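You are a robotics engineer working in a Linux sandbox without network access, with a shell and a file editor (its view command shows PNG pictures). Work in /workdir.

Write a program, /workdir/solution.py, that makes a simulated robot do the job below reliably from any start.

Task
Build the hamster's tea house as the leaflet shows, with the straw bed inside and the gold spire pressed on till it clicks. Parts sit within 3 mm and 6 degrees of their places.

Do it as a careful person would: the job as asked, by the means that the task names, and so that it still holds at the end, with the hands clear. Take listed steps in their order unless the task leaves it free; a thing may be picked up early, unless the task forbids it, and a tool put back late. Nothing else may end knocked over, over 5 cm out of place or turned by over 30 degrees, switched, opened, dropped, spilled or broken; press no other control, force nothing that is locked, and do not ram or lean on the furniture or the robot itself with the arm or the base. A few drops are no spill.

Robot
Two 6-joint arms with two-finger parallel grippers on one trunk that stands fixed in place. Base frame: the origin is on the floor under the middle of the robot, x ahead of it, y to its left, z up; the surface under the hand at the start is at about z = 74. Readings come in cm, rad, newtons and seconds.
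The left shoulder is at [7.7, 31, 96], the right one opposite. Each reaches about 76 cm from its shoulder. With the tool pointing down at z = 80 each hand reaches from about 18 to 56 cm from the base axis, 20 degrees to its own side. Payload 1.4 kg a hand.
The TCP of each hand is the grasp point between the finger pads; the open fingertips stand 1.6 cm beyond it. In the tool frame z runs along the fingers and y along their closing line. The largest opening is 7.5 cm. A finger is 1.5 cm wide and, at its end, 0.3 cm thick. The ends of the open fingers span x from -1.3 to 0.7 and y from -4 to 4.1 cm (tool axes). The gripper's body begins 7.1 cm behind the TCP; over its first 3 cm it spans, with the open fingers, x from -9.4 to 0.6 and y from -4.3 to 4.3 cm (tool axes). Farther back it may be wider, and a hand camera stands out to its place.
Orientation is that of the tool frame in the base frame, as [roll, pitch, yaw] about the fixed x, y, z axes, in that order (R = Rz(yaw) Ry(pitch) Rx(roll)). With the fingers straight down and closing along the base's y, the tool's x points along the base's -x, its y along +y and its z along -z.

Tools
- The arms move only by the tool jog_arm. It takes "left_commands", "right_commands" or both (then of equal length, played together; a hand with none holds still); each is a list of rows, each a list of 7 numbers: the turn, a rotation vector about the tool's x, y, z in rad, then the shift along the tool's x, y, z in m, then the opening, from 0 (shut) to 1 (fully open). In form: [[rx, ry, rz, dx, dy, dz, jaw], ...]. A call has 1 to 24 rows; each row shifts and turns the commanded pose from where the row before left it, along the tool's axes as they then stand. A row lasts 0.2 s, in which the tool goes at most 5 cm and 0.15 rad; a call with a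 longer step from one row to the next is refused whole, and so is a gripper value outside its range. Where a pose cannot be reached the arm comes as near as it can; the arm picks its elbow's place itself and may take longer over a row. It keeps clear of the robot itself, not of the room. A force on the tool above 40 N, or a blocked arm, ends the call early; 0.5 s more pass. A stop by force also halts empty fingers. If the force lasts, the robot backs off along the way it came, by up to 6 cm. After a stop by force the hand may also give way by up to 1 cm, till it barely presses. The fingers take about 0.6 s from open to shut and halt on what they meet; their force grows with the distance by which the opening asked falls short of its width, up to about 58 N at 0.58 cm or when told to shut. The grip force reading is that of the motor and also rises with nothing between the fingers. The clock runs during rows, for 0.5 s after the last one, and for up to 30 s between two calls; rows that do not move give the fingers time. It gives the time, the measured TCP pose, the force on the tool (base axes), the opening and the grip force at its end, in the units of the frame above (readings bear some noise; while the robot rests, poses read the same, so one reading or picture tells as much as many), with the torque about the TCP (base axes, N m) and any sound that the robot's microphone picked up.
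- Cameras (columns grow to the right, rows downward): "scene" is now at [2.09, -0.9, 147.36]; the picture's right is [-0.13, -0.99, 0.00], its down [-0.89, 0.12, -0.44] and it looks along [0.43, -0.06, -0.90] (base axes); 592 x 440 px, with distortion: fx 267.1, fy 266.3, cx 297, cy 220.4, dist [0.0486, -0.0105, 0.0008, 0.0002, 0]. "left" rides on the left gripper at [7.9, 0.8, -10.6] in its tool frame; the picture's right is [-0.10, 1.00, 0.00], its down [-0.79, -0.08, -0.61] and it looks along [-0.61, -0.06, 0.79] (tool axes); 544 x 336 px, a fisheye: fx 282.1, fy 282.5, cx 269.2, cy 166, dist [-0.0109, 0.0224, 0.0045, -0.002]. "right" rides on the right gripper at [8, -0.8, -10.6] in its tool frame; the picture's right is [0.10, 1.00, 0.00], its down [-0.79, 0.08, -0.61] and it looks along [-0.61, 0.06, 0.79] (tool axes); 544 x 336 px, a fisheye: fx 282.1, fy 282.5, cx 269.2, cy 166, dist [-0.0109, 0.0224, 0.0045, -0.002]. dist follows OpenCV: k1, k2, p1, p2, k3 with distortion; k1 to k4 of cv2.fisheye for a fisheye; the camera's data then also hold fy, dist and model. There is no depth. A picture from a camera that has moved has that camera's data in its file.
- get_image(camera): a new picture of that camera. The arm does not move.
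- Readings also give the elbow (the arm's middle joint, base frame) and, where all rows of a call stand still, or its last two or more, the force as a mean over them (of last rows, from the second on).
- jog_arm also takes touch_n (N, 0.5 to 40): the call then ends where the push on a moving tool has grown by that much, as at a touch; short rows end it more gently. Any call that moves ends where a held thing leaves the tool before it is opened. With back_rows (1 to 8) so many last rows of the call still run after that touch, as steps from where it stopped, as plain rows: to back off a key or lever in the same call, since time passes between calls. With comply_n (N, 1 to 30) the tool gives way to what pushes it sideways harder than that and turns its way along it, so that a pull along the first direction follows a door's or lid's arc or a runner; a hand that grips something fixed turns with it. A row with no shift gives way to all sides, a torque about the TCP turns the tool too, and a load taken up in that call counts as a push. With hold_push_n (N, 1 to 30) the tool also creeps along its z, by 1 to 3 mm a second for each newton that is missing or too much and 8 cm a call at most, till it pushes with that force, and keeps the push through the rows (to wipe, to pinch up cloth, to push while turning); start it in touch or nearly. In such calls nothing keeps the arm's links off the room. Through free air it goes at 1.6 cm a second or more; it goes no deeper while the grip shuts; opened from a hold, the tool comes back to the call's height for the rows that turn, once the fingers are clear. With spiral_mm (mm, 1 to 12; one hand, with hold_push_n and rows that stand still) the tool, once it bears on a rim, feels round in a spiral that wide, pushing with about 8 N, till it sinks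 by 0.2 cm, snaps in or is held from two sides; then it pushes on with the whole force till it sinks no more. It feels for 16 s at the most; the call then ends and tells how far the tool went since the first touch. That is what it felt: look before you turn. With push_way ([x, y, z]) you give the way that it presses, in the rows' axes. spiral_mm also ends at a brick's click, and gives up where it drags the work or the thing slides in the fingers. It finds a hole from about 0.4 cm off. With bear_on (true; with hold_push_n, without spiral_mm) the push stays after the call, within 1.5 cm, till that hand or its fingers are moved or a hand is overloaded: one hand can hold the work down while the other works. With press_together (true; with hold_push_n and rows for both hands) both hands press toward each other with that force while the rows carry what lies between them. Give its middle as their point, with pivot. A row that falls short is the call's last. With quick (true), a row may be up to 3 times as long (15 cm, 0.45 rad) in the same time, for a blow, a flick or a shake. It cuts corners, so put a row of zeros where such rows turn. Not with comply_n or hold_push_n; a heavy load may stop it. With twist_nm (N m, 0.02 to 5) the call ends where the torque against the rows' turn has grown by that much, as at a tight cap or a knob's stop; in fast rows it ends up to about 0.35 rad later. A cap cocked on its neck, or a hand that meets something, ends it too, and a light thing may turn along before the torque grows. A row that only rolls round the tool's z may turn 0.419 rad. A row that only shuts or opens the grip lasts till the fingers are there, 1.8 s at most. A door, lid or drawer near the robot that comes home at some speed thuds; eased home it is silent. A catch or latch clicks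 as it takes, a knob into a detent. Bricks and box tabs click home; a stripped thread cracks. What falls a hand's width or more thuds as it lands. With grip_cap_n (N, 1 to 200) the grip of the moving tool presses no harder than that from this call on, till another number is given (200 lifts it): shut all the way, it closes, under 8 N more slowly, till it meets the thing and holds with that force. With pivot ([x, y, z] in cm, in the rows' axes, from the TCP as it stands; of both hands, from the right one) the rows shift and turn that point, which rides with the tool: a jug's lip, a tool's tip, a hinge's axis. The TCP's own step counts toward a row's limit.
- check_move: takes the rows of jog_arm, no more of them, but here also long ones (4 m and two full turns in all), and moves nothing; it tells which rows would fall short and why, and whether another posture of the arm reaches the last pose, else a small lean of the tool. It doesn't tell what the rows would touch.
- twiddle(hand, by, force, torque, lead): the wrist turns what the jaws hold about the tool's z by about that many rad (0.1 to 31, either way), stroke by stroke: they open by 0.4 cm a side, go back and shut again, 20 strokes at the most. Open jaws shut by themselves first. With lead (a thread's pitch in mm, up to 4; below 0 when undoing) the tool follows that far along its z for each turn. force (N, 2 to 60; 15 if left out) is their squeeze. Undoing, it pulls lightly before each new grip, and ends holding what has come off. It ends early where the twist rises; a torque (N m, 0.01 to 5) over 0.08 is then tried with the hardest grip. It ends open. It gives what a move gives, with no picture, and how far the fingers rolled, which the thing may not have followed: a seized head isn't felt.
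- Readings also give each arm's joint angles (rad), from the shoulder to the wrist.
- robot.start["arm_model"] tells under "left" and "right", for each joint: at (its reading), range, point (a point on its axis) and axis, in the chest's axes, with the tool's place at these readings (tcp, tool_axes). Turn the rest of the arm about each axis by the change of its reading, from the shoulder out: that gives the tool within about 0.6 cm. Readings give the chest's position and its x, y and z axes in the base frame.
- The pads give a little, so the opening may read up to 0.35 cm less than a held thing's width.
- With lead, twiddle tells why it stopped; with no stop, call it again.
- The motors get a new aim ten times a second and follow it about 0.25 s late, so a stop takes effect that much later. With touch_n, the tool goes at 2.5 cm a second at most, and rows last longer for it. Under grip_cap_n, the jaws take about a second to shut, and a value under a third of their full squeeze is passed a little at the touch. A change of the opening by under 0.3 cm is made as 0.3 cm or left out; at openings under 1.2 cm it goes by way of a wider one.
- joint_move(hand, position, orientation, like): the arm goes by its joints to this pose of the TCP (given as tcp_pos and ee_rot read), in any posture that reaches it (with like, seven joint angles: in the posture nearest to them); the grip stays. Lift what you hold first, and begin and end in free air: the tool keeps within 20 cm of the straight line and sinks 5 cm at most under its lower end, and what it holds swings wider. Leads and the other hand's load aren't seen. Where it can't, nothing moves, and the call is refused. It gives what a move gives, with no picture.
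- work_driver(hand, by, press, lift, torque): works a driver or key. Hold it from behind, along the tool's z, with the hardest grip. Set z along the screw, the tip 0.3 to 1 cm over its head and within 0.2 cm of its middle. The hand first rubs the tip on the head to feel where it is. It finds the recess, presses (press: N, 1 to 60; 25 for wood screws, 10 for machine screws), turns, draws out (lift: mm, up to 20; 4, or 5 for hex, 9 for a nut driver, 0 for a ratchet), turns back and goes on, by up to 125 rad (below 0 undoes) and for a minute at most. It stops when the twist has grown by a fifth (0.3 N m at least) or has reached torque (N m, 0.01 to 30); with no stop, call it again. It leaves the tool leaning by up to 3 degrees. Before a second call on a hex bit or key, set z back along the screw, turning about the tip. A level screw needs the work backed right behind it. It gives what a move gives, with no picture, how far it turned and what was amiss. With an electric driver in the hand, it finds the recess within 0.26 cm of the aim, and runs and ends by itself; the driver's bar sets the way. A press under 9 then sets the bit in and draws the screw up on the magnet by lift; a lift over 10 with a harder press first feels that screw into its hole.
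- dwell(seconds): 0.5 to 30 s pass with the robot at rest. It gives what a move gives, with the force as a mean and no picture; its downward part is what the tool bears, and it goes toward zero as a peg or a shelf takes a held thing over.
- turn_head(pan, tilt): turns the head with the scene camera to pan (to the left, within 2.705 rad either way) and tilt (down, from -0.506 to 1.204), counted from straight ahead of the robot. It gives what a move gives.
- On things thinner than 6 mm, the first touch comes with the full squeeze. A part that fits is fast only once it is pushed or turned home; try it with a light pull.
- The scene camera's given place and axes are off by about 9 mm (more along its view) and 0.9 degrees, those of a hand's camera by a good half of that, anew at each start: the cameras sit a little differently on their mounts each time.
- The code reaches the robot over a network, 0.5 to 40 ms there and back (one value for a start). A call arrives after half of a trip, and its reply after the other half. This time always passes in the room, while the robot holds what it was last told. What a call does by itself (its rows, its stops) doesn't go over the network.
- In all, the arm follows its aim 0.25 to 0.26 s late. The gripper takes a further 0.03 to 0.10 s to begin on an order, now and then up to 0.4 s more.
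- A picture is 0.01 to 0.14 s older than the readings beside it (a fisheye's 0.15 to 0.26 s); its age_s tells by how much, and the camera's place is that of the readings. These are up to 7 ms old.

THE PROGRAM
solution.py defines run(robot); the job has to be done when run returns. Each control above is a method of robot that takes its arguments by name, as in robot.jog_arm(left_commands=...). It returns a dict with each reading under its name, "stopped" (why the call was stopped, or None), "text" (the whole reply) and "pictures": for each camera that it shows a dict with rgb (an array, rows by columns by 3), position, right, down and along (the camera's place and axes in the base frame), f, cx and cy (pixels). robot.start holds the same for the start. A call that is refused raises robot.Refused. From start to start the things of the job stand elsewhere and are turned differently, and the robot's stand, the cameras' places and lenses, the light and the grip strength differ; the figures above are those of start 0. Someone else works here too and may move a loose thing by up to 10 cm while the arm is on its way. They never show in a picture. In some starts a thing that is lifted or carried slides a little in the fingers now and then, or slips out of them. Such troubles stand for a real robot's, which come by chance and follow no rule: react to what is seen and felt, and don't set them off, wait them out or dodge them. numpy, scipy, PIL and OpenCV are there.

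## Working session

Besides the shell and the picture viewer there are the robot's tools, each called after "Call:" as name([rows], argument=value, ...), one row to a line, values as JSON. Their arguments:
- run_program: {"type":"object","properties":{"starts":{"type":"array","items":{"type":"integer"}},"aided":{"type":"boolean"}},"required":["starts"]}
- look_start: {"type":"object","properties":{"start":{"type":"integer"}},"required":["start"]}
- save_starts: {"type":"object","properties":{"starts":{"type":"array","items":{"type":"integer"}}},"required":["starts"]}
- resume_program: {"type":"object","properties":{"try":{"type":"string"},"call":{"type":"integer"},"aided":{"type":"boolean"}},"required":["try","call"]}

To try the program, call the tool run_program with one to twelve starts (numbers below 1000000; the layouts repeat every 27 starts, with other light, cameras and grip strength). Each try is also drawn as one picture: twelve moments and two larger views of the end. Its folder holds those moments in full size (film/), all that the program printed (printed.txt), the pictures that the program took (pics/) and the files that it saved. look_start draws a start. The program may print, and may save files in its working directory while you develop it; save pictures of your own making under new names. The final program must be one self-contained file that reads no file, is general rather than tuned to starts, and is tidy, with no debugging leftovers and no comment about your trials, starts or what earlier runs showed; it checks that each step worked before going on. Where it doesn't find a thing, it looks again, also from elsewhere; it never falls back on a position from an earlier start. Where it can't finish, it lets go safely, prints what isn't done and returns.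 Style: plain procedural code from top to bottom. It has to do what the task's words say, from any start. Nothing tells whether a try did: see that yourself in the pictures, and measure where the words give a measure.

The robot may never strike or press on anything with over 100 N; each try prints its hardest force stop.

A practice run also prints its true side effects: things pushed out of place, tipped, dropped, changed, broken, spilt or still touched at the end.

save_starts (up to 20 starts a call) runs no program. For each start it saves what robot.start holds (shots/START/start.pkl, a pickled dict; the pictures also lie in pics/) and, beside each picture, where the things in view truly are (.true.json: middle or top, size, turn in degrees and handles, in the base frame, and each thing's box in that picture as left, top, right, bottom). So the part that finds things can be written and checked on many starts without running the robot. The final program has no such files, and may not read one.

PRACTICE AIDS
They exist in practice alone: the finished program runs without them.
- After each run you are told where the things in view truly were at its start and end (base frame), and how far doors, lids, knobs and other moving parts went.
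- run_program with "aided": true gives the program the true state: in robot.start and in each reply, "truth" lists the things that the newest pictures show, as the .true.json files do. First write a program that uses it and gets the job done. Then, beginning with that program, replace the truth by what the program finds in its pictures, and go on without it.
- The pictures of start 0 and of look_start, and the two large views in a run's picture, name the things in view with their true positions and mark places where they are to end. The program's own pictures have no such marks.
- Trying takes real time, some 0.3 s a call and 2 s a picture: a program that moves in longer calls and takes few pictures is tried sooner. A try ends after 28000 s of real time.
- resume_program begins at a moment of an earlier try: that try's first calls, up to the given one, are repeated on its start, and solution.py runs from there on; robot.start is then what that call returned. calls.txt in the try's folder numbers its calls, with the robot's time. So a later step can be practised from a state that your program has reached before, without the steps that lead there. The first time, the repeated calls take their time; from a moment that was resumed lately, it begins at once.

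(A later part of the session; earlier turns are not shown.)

```bash
cd /workdir && sed -n 1,620p solution.py
```

```text
"""Builds the hamster's tea house.

Lengths are in cm. The board's frame has its origin on the mat under the middle of the house's floor, x away from
the robot and z up. Cameras and parts are located by fitting the edges of the kit's solids to the pictures.
"""
import cv2
import numpy as np
from scipy.ndimage import gaussian_filter1d
from scipy.spatial import ConvexHull
from scipy.spatial.distance import cdist
from scipy.spatial.transform import Rotation

X, Y, Z = np.eye(3)
DOWN = np.diag([-1.0, 1, -1])
S = {}  # the robot, its arms and what is known of the things on the table


# ---------------------------------------------------------------- turns and the arms' geometry

def rotm(turn):
    angle = np.linalg.norm(turn) + 1e-12
    x, y, z = np.asarray(turn) / angle
    cross = np.array([[0, -z, y], [z, 0, -x], [-y, x, 0]])
    return np.eye(3) + np.sin(angle) * cross + (1 - np.cos(angle)) * cross @ cross


def rotv(R):
    return Rotation.from_matrix(R).as_rotvec()


def rx(a):
    return np.array([[1, 0, 0], [0, np.cos(a), -np.sin(a)], [0, np.sin(a), np.cos(a)]])


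def ry(a):
    return np.array([[np.cos(a), 0, np.sin(a)], [0, 1, 0], [-np.sin(a), 0, np.cos(a)]])


def rz(a):
    return np.array([[np.cos(a), -np.sin(a), 0], [np.sin(a), np.cos(a), 0], [0, 0, 1]])


def unit(vector):
    return vector / (np.linalg.norm(vector) + 1e-12)


def degrees_between(a, b):
    return np.degrees(np.arccos(np.clip(unit(a) @ unit(b), -1, 1)))


def chain(outer, inner):
    """The pose (R, t) that is `inner` in the frame of `outer`."""
    return outer[0] @ inner[0], inner[1] @ outer[0].T + outer[1]


def undo(pose):
    return pose[0].T, -pose[0].T @ pose[1]


def lifted(pose, height):
    return pose[0], pose[1] + height * Z


UPPER, FORE, CRANK, WRIST, TIP = 26.4, np.hypot(24.5, 6), np.arctan2(6, 24.5), 7.4, np.array([4.4, 0, 16.63])
Q_LOW = np.array([-2.5, -1.5, 0.45, -1.53, -1.5, -2.05])
Q_HIGH = np.array([2.5, 2.05, 3.0, 1.53, 1.5, 2.05])


def links(q):
    """Shoulder, elbow, the two wrist joints and the TCP from the arm's foot, with the wrist's and the tool's axes."""
    pan = rz(q[0])
    shoulder = 2 * pan[:, 0]
    elbow = shoulder + UPPER * pan @ ry(q[1])[:, 2]
    pitch_joint = elbow + FORE * pan @ ry(q[1] + q[2] - CRANK)[:, 2]
    wrist = pan @ ry(q[1] + q[2] + q[3] - np.pi)
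    yaw_joint = pitch_joint - WRIST * wrist[:, 2]
    R = wrist @ rx(q[4]) @ rz(q[5]) @ DOWN
    return shoulder, elbow, pitch_joint, yaw_joint, yaw_joint + R @ TIP, wrist, R


def forward(q):
    *_, t, _, R = links(q)
    return R, t


def inverse(R, t):
    """Joint angles for a tool pose, or for many, and how much farther the arm could stretch."""
    x, y, z = (t - R @ TIP).T
    pan, turn = np.arctan2(y, x), (R @ DOWN).T
    ahead, aside = np.cos(pan) * turn[:, 0] + np.sin(pan) * turn[:, 1], np.cos(pan) * turn[:, 1] - np.sin(pan) * turn[:, 0]
    pitch = np.arctan2(ahead[2], turn[2, 2])
    out, up = np.hypot(x, y) - 2 + WRIST * np.sin(pitch), z + WRIST * np.cos(pitch)
    span = np.hypot(out, up)
    elbow = np.arccos(np.clip((span ** 2 - UPPER ** 2 - FORE ** 2) / (2 * UPPER * FORE), -1, 1))
    lean = np.arctan2(out, up) - np.arctan2(FORE * np.sin(elbow), UPPER + FORE * np.cos(elbow))
    q = [pan, lean, elbow + CRANK, pitch + np.pi - lean - elbow - CRANK,
         -np.arcsin(np.clip(aside[2], -1, 1)), np.arctan2(aside[0], aside[1])]
    return np.array(q).T, UPPER + FORE - span


# ---------------------------------------------------------------- solids and rays

ANY, GREEN, WOOD, RED, DARK, GREY, GOLD, STRAW, BROWN, MOSS, WHITE, HAND = range(12)


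def box(x0, x1, y0, y1, z0, z1):
    return np.array([[x, y, z] for x in (x0, x1) for y in (y0, y1) for z in (z0, z1)], float)


def stack(*levels, at=(0, 0)):
    """Corners of a solid with rectangular sections (half x, half y, z)."""
    return np.array([[at[0] + i * a, at[1] + j * b, z] for a, b, z in levels for i in (-1, 1) for j in (-1, 1)], float)


def lathe(*levels, at=(0, 0), n=16):
    """Corners of a solid with round sections (radius, z)."""
    turn = (np.arange(n) + 0.5) * 2 * np.pi / n
    return np.array([[at[0] + r * np.cos(a), at[1] + r * np.sin(a), z] for r, z in levels for a in turn])


def shape(pieces):
    """Planes and edges of convex pieces (corners, colour); a colour may be given per axis."""
    planes, colours, edges, sides, first = [], [], [], [], 0
    for corners, colour in pieces:
        hull = ConvexHull(corners)
        eq = hull.equations
        face = np.argmax(np.abs(eq[:, None] - eq[None]).max(2) < 1e-4, axis=1)
        own = eq[np.unique(face)]
        planes.append(own)
        colours.append(np.broadcast_to(colour, 3)[np.abs(own[:, :3]).argmax(1)])
        for i, near in enumerate(hull.neighbors):
            for k, j in enumerate(near):
                if face[i] < face[j]:
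                    edges.append(np.delete(hull.simplices[i], k) + first)
                    sides.append([eq[i, :3], eq[j, :3]])
        first += len(corners)
    return dict(points=np.vstack([corners for corners, _ in pieces]), edges=np.array(edges), sides=np.array(sides),
                planes=planes, colours=colours, faces=np.vstack(planes), first=np.cumsum([0] + [len(p) for p in planes[:-1]]),
                lo=np.array([c.min(0) for c, _ in pieces]), hi=np.array([c.max(0) for c, _ in pieces]))


def outside(model, points):
    """How far at least each point lies outside a model."""
    beyond = points @ model['faces'][:, :3].T + model['faces'][:, 3]
    return np.maximum.reduceat(beyond, model['first'], axis=1).min(1)


def skin(model, spacing):
    """Points spread over a model's edges and faces."""
    points = [np.linspace(a, b, int(np.linalg.norm(b - a) / spacing) + 2) for a, b in model['points'][model['edges']]]
    for lo, hi, planes in zip(model['lo'], model['hi'], model['planes']):
        grid = np.meshgrid(*[np.linspace(a, b, int((b - a) / spacing) + 2) for a, b in zip(lo, hi)])
        grid = np.stack(grid, -1).reshape(-1, 3)
        depth = (grid @ planes[:, :3].T + planes[:, 3]).max(1)
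        points.append(grid[(depth < 1e-6) & (depth > -0.7 * spacing)])
    points = np.vstack(points)
    return points[np.unique(np.round(points / (0.6 * spacing)), axis=0, return_index=True)[1]]


def node(R=None, t=(0, 0, 0), model=None, parent=None):
    """A thing or a camera with its pose, in the board's frame or in its parent's."""
    return dict(R=np.eye(3) if R is None else np.array(R), t=np.array(t, float), model=model, parent=parent)


def world(thing):
    own = thing['R'], thing['t']
    return own if thing['parent'] is None else chain(world(thing['parent']), own)


def attach(thing, parent):
    """Makes a thing ride on another, or on none, without moving it."""
    thing['R'], thing['t'] = world(thing) if parent is None else chain(undo(world(parent)), world(thing))
    thing['parent'] = parent


def slab(eye, rays, lo, hi):
    """Which rays pass through which boxes."""
    with np.errstate(divide='ignore', invalid='ignore'):
        a, b = (lo - eye)[None] / rays[:, None], (hi - eye)[None] / rays[:, None]
    return np.maximum(np.minimum(a, b).max(2), 0) <= np.maximum(a, b).min(2)


def cast(things, eye, rays):
    """Distance, colour, normal and thing's number of what each ray meets first."""
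    far, colour = np.full(len(rays), 1e3), np.zeros(len(rays), int)
    normal, which = np.zeros((len(rays), 3)), np.full(len(rays), -1)
    for number, thing in enumerate(things):
        R, t = world(thing)
        m, e, d = thing['model'], (eye - t) @ R, rays @ R
        near = np.flatnonzero(slab(e, d, m['lo'].min(0)[None], m['hi'].max(0)[None])[:, 0])
        through = slab(e, d[near], m['lo'], m['hi'])
        for k in np.flatnonzero(through.any(0)):
            i, planes = near[through[:, k]], m['planes'][k]
            slope = d[i] @ planes[:, :3].T + 1e-12
            reach = -(planes[:, :3] @ e + planes[:, 3]) / slope
            enter = np.where(slope < 0, reach, -1e9)
            face, dist = enter.argmax(1), enter.max(1)
            hit = (dist > 0) & (dist <= np.where(slope > 0, reach, 1e9).min(1)) & (dist < far[i])
            i, face = i[hit], face[hit]
            far[i], colour[i], which[i] = dist[hit], m['colours'][k][face], number
            normal[i] = planes[face, :3] @ R.T
    return far, colour, normal, which


# ---------------------------------------------------------------- cameras and colours

def bend(lens, angle):
    """Picture radius, in focal lengths, of a ray at this angle from the camera's axis."""
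    k = lens['dist']
    if lens['model'] == 'fisheye':
        return angle * (1 + k[0] * angle ** 2 + k[1] * angle ** 4 + k[2] * angle ** 6 + k[3] * angle ** 8)
    r = np.tan(np.minimum(angle, 1.1))
    return r * (1 + k[0] * r ** 2 + k[1] * r ** 4)


def project(view, points):
    R, t = world(view)
    local, lens = (points - t) @ R, view['lens']
    r = np.hypot(local[..., 0], local[..., 1]) + 1e-9
    scale = bend(lens, np.minimum(np.arctan2(r, local[..., 2]), 1.5)) / r
    return local[..., :2] * scale[..., None] * [lens['f'], lens['fy']] + [lens['cx'], lens['cy']]


def rays_of(view, pixels):
    lens = view['lens']
    flat = (np.asarray(pixels, float) - [lens['cx'], lens['cy']]) / [lens['f'], lens['fy']]
    r = np.hypot(flat[..., 0], flat[..., 1]) + 1e-9
    table = np.linspace(0, 1.5 if lens['model'] == 'fisheye' else 1.1, 600)
    angle = np.interp(r, bend(lens, table), table)
    local = np.concatenate([flat * (np.sin(angle) / r)[..., None], np.cos(angle)[..., None]], -1)
    return local @ world(view)[0].T


def inside(view, pixels, margin=3):
    rows, columns = view['rgb'].shape[:2]
    return ((pixels >= margin) & (pixels <= [columns - 1 - margin, rows - 1 - margin])).all(-1)


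def lookup(image, pixels):
    pixels = pixels.astype(np.float32)
    return cv2.remap(image, pixels[..., 0], pixels[..., 1], cv2.INTER_LINEAR, borderMode=cv2.BORDER_REPLICATE)


def ramp(value, zero, one):
    return np.clip((value - zero) / (one - zero), 0, 1)


def colour_maps(rgb):
    """How well each pixel fits each of the kit's colours, from 0 to 1."""
    r, g, b = np.moveaxis(cv2.GaussianBlur(rgb, (0, 0), 0.7), 2, 0)
    warm, blue, light = np.log((r + 8) / (g + 8)), np.log((b + 8) / (g + 8)), np.maximum(r, g)
    maps = np.zeros((HAND + 1,) + r.shape, np.float32)
    maps[GREEN] = ramp(warm, -0.07, -0.18) * ramp(blue, -0.62, -0.45)
    maps[WOOD] = ramp(warm, -0.06, 0.03) * ramp(warm, 0.62, 0.42) * ramp(blue, -0.12, -0.25) * ramp(light, 35, 75)
    maps[RED] = ramp(warm, 0.5, 0.9)
    maps[DARK] = ramp(light, 100, 45) * (1 - maps[GREEN])
    maps[GREY] = ramp(np.abs(warm - 0.04), 0.25, 0.13) * ramp(np.abs(blue), 0.35, 0.2) * ramp(light, 190, 150)
    maps[GOLD] = ramp(-blue - warm, 0.4, 0.68) * np.maximum(ramp(warm, 0.1, 0.2), ramp(blue, -0.7, -1.05)) * ramp(warm, 0.8, 0.6)
    maps[STRAW] = ramp(blue, -0.45, -0.65) * ramp(warm + 0.35 * blue, -0.04, -0.12) * ramp(warm, -0.25, -0.12)
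    maps[BROWN] = ramp(warm, 0.3, 0.5) * ramp(warm, 1.2, 0.9)
    maps[MOSS] = ramp(warm, -0.15, -0.35) * ramp(blue, -0.35, -0.55)
    maps[WHITE] = ramp(blue, -0.22, -0.12) * ramp(light, 100, 140)
    maps[HAND] = ramp(light, 105, 70) * ramp(warm, -0.25, -0.1) * ramp(warm, 0.7, 0.5)
    return maps


# ---------------------------------------------------------------- fitting edges

def outline(view, things, wanted, spacing=4.0):
    """Points on the visible edges of the wanted things, with their normals in the picture and the colours beside them."""
    eye, parts = world(view)[1], []
    for number, thing in enumerate(things):
        if not any(thing is w for w in wanted):
            continue
        R, t = world(thing)
        m = thing['model']
        a, b = (m['points'][m['edges'][:, k]] @ R.T + t for k in (0, 1))
        facing = np.einsum('ekc,ec->ek', m['sides'] @ R.T, eye - a) > 0
        sharp = (m['sides'][:, 0] * m['sides'][:, 1]).sum(1) < 0.88
        seen = np.flatnonzero(facing.any(1) & (sharp | ~facing.all(1)))
        curve = project(view, a[seen, None] + (b - a)[seen, None] * np.linspace(0, 1, 5)[:, None])
        length = np.linalg.norm(np.diff(curve, axis=1), axis=2).sum(1)
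        count = np.where(length > 1.5, np.clip(np.round(length / spacing), 1, 60), 0).astype(int)
        edge = np.repeat(seen, count)
        share = (np.arange(count.sum()) - np.repeat(np.cumsum(count) - count, count) + 0.5) / np.repeat(count, count)
        parts.append((a[edge] + (b - a)[edge] * share[:, None], (b - a)[edge], np.full(len(edge), number), edge, share))
    point, along, number, edge, share = (np.concatenate(column) for column in zip(*parts))
    pixel = project(view, point)
    tangent = project(view, point + along * 1e-3) - pixel
    tangent /= np.linalg.norm(tangent, axis=1)[:, None] + 1e-12
    lines = dict(point=point, number=number, edge=edge, share=share, pixel=pixel, normal=tangent[:, ::-1] * [1, -1])
    lines = {key: value[inside(view, pixel, 4)] for key, value in lines.items()}
    steps = np.array([-0.4, 0.4, -1.8, 1.8, -4.5, 4.5])
    probes = lines['pixel'][:, None] + lines['normal'][:, None] * steps[:, None]
    far, colour, normal, which = cast(things, eye, rays_of(view, probes.reshape(-1, 2)))
    far, colour, which = (v.reshape(-1, 6) for v in (far, colour, which))
    normal = normal.reshape(-1, 6, 3)
    depth = np.linalg.norm(lines['point'] - eye, axis=1)[:, None]
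    own = (which[:, :2] == lines['number'][:, None]) & (np.abs(far[:, :2] - depth) < 0.25 + 0.01 * depth)
    differ = ((colour[:, 0] != colour[:, 1]) | ((normal[:, 0] * normal[:, 1]).sum(1) < 0.88)
              | (np.abs(far[:, 0] - far[:, 1]) > 0.5))
    held = np.array([thing['parent'] is not None for thing in things])[lines['number']]
    colour[:, :2] = np.where(held[:, None] & (colour[:, :2] == BROWN), colour[:, 2:4], colour[:, :2])  # a wall's thin rim
    keep = own.any(1) & (far[:, :2] > depth - 0.6).all(1) & differ & (colour[:, :2] == colour[:, 2:4]).all(1)
    keep &= (colour != HAND).all(1) | (own & (colour[:, :2] == HAND)).any(1)
    lines['colour'] = colour[:, :2]
    lines['faint'] = held & (np.sort(colour[:, :2]) == (ANY, WOOD)).all(1)  # wood that may be seen against the table's
    return {key: value[keep] for key, value in lines.items()}


def edge_scores(view, lines, reach):
    """For each line, how much each half-pixel step along it looks like its edge, and the edge's finer place there."""
    steps = np.arange(-2 * reach - 4, 2 * reach + 5) / 2
    normal = lines['normal'][:, None]
    pixels = lines['pixel'][:, None] + normal * steps[:, None]
    profile = sum(lookup(view['rgb'], pixels + normal[..., ::-1] * [k, -k]) for k in (-1, 0, 1)) / 3
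    profile = gaussian_filter1d(profile, 1.0, axis=1)
    slope = np.linalg.norm(profile[:, 2:] - profile[:, :-2], axis=2)
    before, here, after = slope[:, 2:-4], slope[:, 3:-3], slope[:, 4:-2]
    finer = steps[4:-4] + 0.25 * np.clip((before - after) / np.minimum(before - 2 * here + after, -1e-6), -1, 1)
< truncated lines 321-331 >


def leeway(shift, turn):
    """The spread of a pose that may be off by so many cm and degrees along each axis."""
    return np.diag(np.r_[np.broadcast_to(shift, 3), np.radians(np.broadcast_to(turn, 3))])


def loosen(thing, spread, pivot):
    """Lets a fit move a thing within a spread round a pivot, both given in its parent's frame."""
    thing['prior'], thing['step'] = (thing['R'], thing['t'], np.array(pivot, float), spread), np.zeros(6)
    thing['cover'] = spread @ spread.T
    return thing


def set_step(thing, step):
    R, t, pivot, spread = thing['prior']
    move = spread @ step
    turn = rotm(move[3:])
    thing['step'], thing['R'], thing['t'] = step, turn @ R, pivot + turn @ (t - pivot) + move[:3]


def carries(carrier, thing):
    return thing is not None and (thing is carrier or carries(carrier, thing['parent']))


def line_slopes(view, things, lines, free):
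    """How far each line's edge moves in the picture for a step of each free thing."""
    pull = np.stack([((project(view, lines['point'] + 1e-3 * axis) - lines['pixel']) * lines['normal']).sum(1)
                     for axis in np.eye(3)], 1) * 1e3
    blocks = []
    for mover in free:
        R, t = world(mover['parent'] or node())
        _, _, pivot, spread = mover['prior']
        sign = np.array([carries(mover, thing) for thing in things], float)[lines['number']] - carries(mover, view)
        lever = lines['point'] - t - R @ (pivot + spread[:3] @ mover['step'])
        blocks.append(sign[:, None] * np.hstack([pull @ R, np.cross(lever, pull) @ R]) @ spread)
    return np.hstack(blocks)


def gather(jobs, free, reach, spacing):
    """Edge evidence of all jobs (view, things in it, things to use)."""
    found = []
    for job, (view, things, wanted) in enumerate(jobs):
        lines = outline(view, things, wanted, spacing)
        if len(lines['point']):
            lines['score'], lines['finer'] = edge_scores(view, lines, reach)
            lines['slopes'] = line_slopes(view, things, lines, free)
            lines['job'] = np.full(len(lines['point']), job)
            found.append(lines)
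    return {key: np.concatenate([lines[key] for lines in found]) for key in found[0]} if found else None


def search(lines, start, reach):
    """The step that brings most lines onto edges, by narrowing random trials."""
    dice = np.random.default_rng(0)
    pick = dice.permutation(np.flatnonzero(lines['colour'][:, 0] != lines['colour'][:, 1]))[:500]
    if len(pick) < 6:
        return np.zeros_like(start)
    slopes, rows = lines['slopes'][pick], np.arange(len(pick))
    size = len(start)
    mean = np.zeros(size)
    cover = np.linalg.inv(np.eye(size) + slopes.T @ slopes / len(pick) / (0.45 * reach) ** 2)
    for blur in np.geomspace(max(reach / 5, 1.5), 1.0, 6):
        smooth = np.pad(gaussian_filter1d(lines['score'][pick], 2 * blur, axis=1, mode='constant'), ((0, 0), (1, 1)))
        smooth = np.minimum(smooth * 5 * blur, 1)
        trials = mean + dice.standard_normal((900, size)) @ np.linalg.cholesky(cover + 1e-9 * np.eye(size)).T
        at = np.clip(np.round(2 * (trials @ slopes.T + reach)) + 1, 0, smooth.shape[1] - 1).astype(int)
        merit = smooth[rows, at].mean(1) - 0.004 * ((trials + start) ** 2).sum(1)
        best = trials[np.argsort(-merit)[:45]]
        mean, cover = best.mean(0), 1.2 * np.cov(best.T) + 0.03 * cover
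    return mean


def settle(lines, start, step, widths):
    """Weighted least squares onto the nearest good edge of each line."""
    slopes, rows = lines['slopes'], np.arange(len(lines['slopes']))
    for width in widths:
        miss = lines['finer'] - (slopes @ step)[:, None]
        weight = lines['score'] / (1 + (miss / width) ** 2) ** 2
        best = weight.argmax(1)
        weight = weight[rows, best] / max(width, 0.8) ** 2
        firm = slopes.T @ (slopes * weight[:, None]) + np.eye(len(start))
        step = np.linalg.solve(firm, slopes.T @ (weight * lines['finer'][rows, best]) - start)
    lines['miss'] = lines['finer'][rows, best] - slopes @ step
    lines['weight'] = weight
    lines['met'] = (lines['score'][rows, best] > 0.2) & (np.abs(lines['miss']) < 1.2)
    lines['clear'] = lines['colour'][:, 0] != lines['colour'][:, 1]
    return step, firm


def fit(jobs, free, reach=12, spacing=4.0):
    """Moves the free things till the models' edges lie on the pictures'. Gives the lines of the last round."""
    lines = None
    for span in [r for r in (reach, reach // 2) if r > 5] + [4, 3]:
        lines = gather(jobs, free, span, spacing if span < 5 else 1.5 * spacing)
        if lines is None:
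            break
        start = np.concatenate([thing['step'] for thing in free])
        step = search(lines, start, span) if span > 5 else np.zeros_like(start)
        step, firm = settle(lines, start, step, (2.5, 2, 1.5, 1.5) if span > 3 else (1.2, 1.0, 0.8, 0.8))
        cover = np.linalg.inv(firm)
        for k, thing in enumerate(free):
            set_step(thing, (start + step)[6 * k:6 * k + 6])
            thing['cover'] = thing['prior'][3] @ cover[6 * k:6 * k + 6, 6 * k:6 * k + 6] @ thing['prior'][3].T
    return lines


# ---------------------------------------------------------------- the kit

SIGNS = (-1, 1)
MAT, TABLE_TOP, MAT_HEIGHT = (15.0, 39.0), -1.7, 75.7
POST_HOLDERS = [(11.8, 18 + 5.8 * k, 1.0) for k in range(4)]
PAPER_HOLDER, DOOR_HOLDER = (5.2, 30, 0), (-0.8, 21.5, 0)
WINDOW_HOLDERS, RAIL_HOLDERS = [(-8.2, 22.5, 0), (-8.2, 33.5, 0)], [(-2.5, -32.5, 0), (-8, -32.5, 0)]
FRONT, MIDDLE, BACK, SIDE, VERANDA, DECK = -2.7, 1.5, 5.7, 5.4, -6.7, 1.2


def hole(half, z, at):
    return stack((half, half, z - 0.01), (half, half, z + 0.003), at=at), DARK


def board_model():
    """The mat with the floor's jig and the parts' holders."""
    pieces = [(box(-MAT[0], MAT[0], -MAT[1], MAT[1], TABLE_TOP, 0), GREEN)]
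    slots = ([(at, 4.2, 0.24) for at in (PAPER_HOLDER, DOOR_HOLDER)] + [(at, 2.5, 0.24) for at in WINDOW_HOLDERS]
             + [(at, 2.3, 0.35) for at in RAIL_HOLDERS])
    for s in SIGNS:
        pieces += [(box(s * 7.76, s * 8.94, -2.4, 2.4, 0, 1), WOOD), (box(-2.4, 2.4, s * 7.66, s * 8.84, 0, 1), WOOD)]
        for (x, y, _), half, gap in slots:
            pieces.append((box(x + s * gap, x + s * (gap + 0.5), y - half, y + half, 0, 1.07), WOOD))
    for at in POST_HOLDERS:
        pieces += [(stack((1.3, 1.3, 0), (1.3, 1.3, 0.96), at=at), WOOD), hole(0.5, 0.96, at)]
    return shape(pieces)


def floor_model():
    pieces = [(box(-7.7, 7.7, -7.6, 7.6, 0, DECK), (DARK, DARK, WOOD))]
    for s in SIGNS:
        pieces += [hole(0.51, DECK, (x, s * SIDE)) for x in (FRONT, BACK)]
        pieces += [hole(0.32, DECK, (VERANDA, s * y)) for y in (3.3, 6.7)]
        pieces += [(box(MIDDLE + s * 2.3, MIDDLE + s * 2.7, -3.3, 3.3, DECK, 1.5), WOOD),
                   (box(MIDDLE - 2.3, MIDDLE + 2.3, s * 2.9, s * 3.3, DECK, 1.5), WOOD)]
    return shape(pieces)


def post_model():
    """A post stands on its shoulder, at z = 0."""
    corner = np.vstack([box(0.23, 0.9, 0.23, 0.9, 0, 6.9), box(0.37, 0.9, 0.37, 0.9, 6.9, 7.2)[1::2]])
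    return shape([(corner * [i, j, 1], RED) for i in SIGNS for j in SIGNS]
                 + [(stack((0.5, 0.5, 0), (0.5, 0.5, 6.9), (0.36, 0.36, 7.2)), (ANY, ANY, RED)),
                    (lathe((0.3, 7.2), (0.3, 8.05), (0.18, 8.2)), WOOD),
                    (stack((0.46, 0.46, 0), (0.46, 0.46, -0.8), (0.3, 0.3, -1)), WOOD)])


def wall_model(half):
    return shape([(box(-0.18, 0.18, -half, half, 0, 7.1), (WOOD, BROWN, BROWN))])


def rail_model():
    return shape([(box(-0.3, 0.3, -2.3, 2.3, 2.83, 3.6), RED), (box(-0.18, 0.18, -1.4, 1.4, 1.7, 2.1), RED)]
                 + [(stack((0.3, 0.3, 0), (0.3, 0.3, 2.83), at=(0, 1.7 * s)), RED) for s in SIGNS])


def wide_roof_model():
    return shape([(stack((6.9, 8.1, 0), (6.9, 8.1, 0.4), (5.4, 6.6, 1.2)), GREY),
                  (stack((2, 2, 1.2), (2, 2, 2.6), (1.8, 1.8, 2.9)), WOOD)]
                 + [(lathe((0.36, 1.19), (0.36, 1.203), at=(4.2 * i, SIDE * j), n=8), DARK) for i in SIGNS for j in SIGNS])


def storey_model():
    walls = [(box(2.04, 2.5, -2.5, 2.5, 0, 3.6) @ rz(k * np.pi / 2), RED) for k in range(4)]
    panes = [(box(2.49, 2.51, s * 0.14, s * 1.57, 0.88, 2.72) @ rz(k * np.pi / 2), ANY) for k in range(4) for s in SIGNS]
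    return shape(walls + panes)


def top_roof_model():
    return shape([(stack((1.8, 1.8, 0), (2, 2, 0.2), (2, 2, 0.8)), ANY),
                  (stack((4.2, 4.2, 0.8), (4.2, 4.2, 1.1), (1.08, 1.08, 2.8)), GREY),
                  (lathe((0.92, 2.8), (0.92, 4.2)), RED), (lathe((0.31, 4.2), (0.31, 4.95), (0.2, 5.1)), WOOD)])


def spire_model():
    return shape([(lathe((0.75, 0), (0.75, 1.15), (0.43, 2.16), (0.03, 3.2)), GOLD)])


def bed_model():
    return shape([(box(-1.73, 1.73, -2.8, 2.8, 0.22, 1.2), STRAW), (stack((2, 2.6, 0), (2.2, 2.8, 0.22)), ANY)]
                 + [(box(1.73 * s, 2.22 * s, -2.8, 2.8, 0.22, 1.2), MOSS) for s in SIGNS])


def holds_of(grips):
    """All ways for the tool to point at the grips: its turns in the part's frame, with each grip's point, width and dislike."""
    holds = []
    for point, axis, width, dislike in grips:
        for closing in (axis, -axis):
            for angle in np.radians(np.arange(0, 360, 7.5)):
                along = rotm(closing * angle) @ (X if axis[2] else -Z)
                holds.append((np.array([np.cross(closing, along), closing, along]).T, point, width, dislike))
    return [np.array(column, float) for column in zip(*holds)]


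def kind(name, model, colour, turns, bites, grips, rests, holders=(), entry=0.0, rocks=0.0, pins=0.0):
    """A sort of part, which looks alike in so many turns about its z and meets a seat first at its own height `entry`.
    A grip is a point, a closing axis, a width and a dislike; the fingertips reach beyond the point by one of the bites.
    A rest is a way to lie on the table, with its number of like turns. Holders are seats where it can wait.
    Let go at a tilt of up to `rocks`, it settles upright. Beside its seat's mouth, `pins` may stand this high."""
    lo, hi = model['lo'].min(0), model['hi'].max(0)
    return dict(name=name, model=model, colour=colour, turns=turns, bites=bites, holds=holds_of(grips), rests=rests,
                holders=[(np.eye(3), np.array(at, float)) for at in holders], entry=entry * Z, rocks=rocks, pins=pins,
                skin=skin(model, 0.8), sole=skin(model, np.linalg.norm(hi - lo) / 28),
                middle=(lo + hi) / 2, radius=np.linalg.norm(hi - lo) / 2, span=hi[:2].max())


def wall_kind(half):
    grips = [((0, y, 6.2), X, 0.36, abs(y) / 5) for y in np.linspace(1.7 - half, half - 1.7, 5)]
    return kind('wall', wall_model(half), WOOD, 2, (1.2,), grips, [(LYING, 1)],
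                [PAPER_HOLDER, DOOR_HOLDER] + WINDOW_HOLDERS, pins=1.0)


UPRIGHT, LYING = np.eye(3), ry(np.pi / 2)
POST_HOLES = [(BACK, -SIDE, DECK), (FRONT, -SIDE, DECK), (BACK, SIDE, DECK), (FRONT, SIDE, DECK)]
BED = kind('bed', bed_model(), STRAW, 2, (0.45, 0.3, 0.15),
           [((0, y, 1.0), X, 4.4, abs(y) / 2) for y in (0, -1.1, 1.1, -2, 2)]
           + [((x, 0, 1.0), Y, 5.6, abs(x) / 2) for x in (0, -0.8, 0.8, -1.5, 1.5)], [(UPRIGHT, 2)])
POST = kind('post', post_model(), RED, 4, (1.5, 0.6), [((0, 0, 5.4), axis, 1.8, 0) for axis in (X, Y)], [(LYING, 1)],
            POST_HOLDERS + POST_HOLES, entry=-1.0)
LONG_WALL, SHORT_WALL = wall_kind(4.85), wall_kind(3.65)
RAIL = kind('railing', rail_model(), RED, 2, (1.0, 0.6), [((0, 0, 3.2), X, 0.6, 0), ((0, 0, 3.2), Y, 4.6, 2)], [(LYING, 1)],
            RAIL_HOLDERS)
WIDE_ROOF = kind('wide roof', wide_roof_model(), GREY, 2, (0.7, 0.5, 0.3), [((0, 0, 2.3), axis, 4.0, 0) for axis in (X, Y)],
                 [(UPRIGHT, 2)], entry=0.65)
STOREY = kind('storey', storey_model(), RED, 4, (1.2, 0.6), [((0, 0, 2.2), axis, 5.0, 0) for axis in (X, Y)],
              [(UPRIGHT, 4), (LYING, 1)], rocks=0.26)
TOP_ROOF = kind('pointed roof', top_roof_model(), GREY, 4, (0.6, 0.45, 0.3),
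                [((0, 0, 3.7), rz(k * np.pi / 8)[0], 1.8, 0) for k in range(8)], [(UPRIGHT, 4)])
SPIRE = kind('spire', spire_model(), GOLD, 12, (0.55, 0.4, 0.25),
             [((0, 0, 0.9), rz(k * np.pi / 6)[1], 1.5, 0) for k in range(6)],
             [(UPRIGHT, 12), (ry(1.88), 1), (LYING, 1)], rocks=0.35)

TABLE = shape([(box(-19, 62, -70, 60, -5, TABLE_TOP), ANY)])
ROOM_WALL = shape([(box(-80, 80, -90, -67, -2, 90), ANY)])
LEAFLET = shape([(np.array([[x + k, y, z] for y in (-21.2, 21.2) for x, z in ((0, 0), (15.1, 26)) for k in (0, 0.3)]), WHITE)])
HOUSE = shape([(box(FRONT - 1, BACK + 1, -SIDE - 1, SIDE + 1, 0, 18), ANY), (box(-7, MIDDLE + 6.9, -8.1, 8.1, 0, 9), ANY)])
# The trunk and the head's mast in the robot's frame, with the margin that the arms keep from them.
TRUNK = shape([(box(-30, 17.7, -43, 43, 50, 91.5), ANY), (box(-30, 6, -7, 7, 50, 150), ANY)])
CHEST = shape([(box(-30, 14.7, -41, 41, 50, 89.7), HAND)])


def leaflet_space(half):
    """The space that the leaning leaflet and its stand take up."""
    return shape([(np.array([[x, y, z] for y in (-half, half) for x, z in ((-0.6, 0), (14.5, 27), (25, 27), (25, 0))]), ANY)])


def finger_model(*levels, side):
    """A finger from sections (front x, back x, thickness, z) in the tool's frame, with the jaws shut."""
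    sections = [[[x, 0, z], [back, 0, z], [x, side * thick, z], [back, side * thick / 2, z]] for x, back, thick, z in levels]
    return shape([(np.array(a + b), HAND) for a, b in zip(sections, sections[1:])])


FINGER_END = 1.55
FINGERS = [finger_model((0.58, -0.68, 0.27, FINGER_END), (0.74, -2.8, 0.63, -1.41), (1.05, -5.1, 1.82, -5.1), side=s)
           for s in SIGNS]
KNUCKLES = [finger_model((1, -7, 1.9, -5.1), (1, -9.2, 2.3, -5.8), (1, -9.2, 2.3, -6.7), side=s) for s in SIGNS]
WEB = finger_model((-1, -2.1, 0.8, -0.1), (-2, -3.7, 1.4, -1.8), (-3, -5.4, 2, -3), (-4, -9.3, 2.6, -4.5), (-4, -9.3, 2.6, -5.5), side=1)
PALM = shape([(box(-9.3, 0.6, -4.3, 4.3, -8.7, -6.7), HAND), (lathe((3, -8.7), (3, -19), at=(-4.4, 0), n=8), HAND)])
FINGER_SKIN = np.vstack([skin(FINGERS[1], 0.5), skin(KNUCKLES[1], 1.2), skin(WEB, 0.9)])
PALM_SKIN = skin(PALM, 1.5)


# ---------------------------------------------------------------- where the hands truly are

FRICTION = np.array([10, 24, 19, 18, 16, 16]) * 1e-3  # how far a joint trails its command
# An arm's faults: joint offsets, the place of its foot, the tool's turn and shift, and the sag of four joints.
FAULTS = np.r_[[0.04] * 6, [1.5] * 3, [0.01] * 3, [0.3] * 3, [0.015] * 4]
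DRIFT = np.r_[[0.003] * 6, [0.04] * 3, [0.002] * 3, [0.03] * 3, [0] * 4]


class Trouble(Exception):
    """A step has not worked."""


def read_pose(reply, name):
    return Rotation.from_euler('xyz', reply[name + '_ee_rot']).as_matrix(), np.array(reply[name + '_tcp_pos'], float)


def camera_pose(picture):
    axes = np.array([picture['right'], picture['down'], picture['along']]).T
    return Rotation.from_matrix(axes).as_matrix(), np.array(picture['position'], float)
```

```bash
cd /workdir && cp solution.py final_034.py && md5sum solution.py
```

```text
dfdee737db17b2b8aa388b8b4dd3ee0d  solution.py
```

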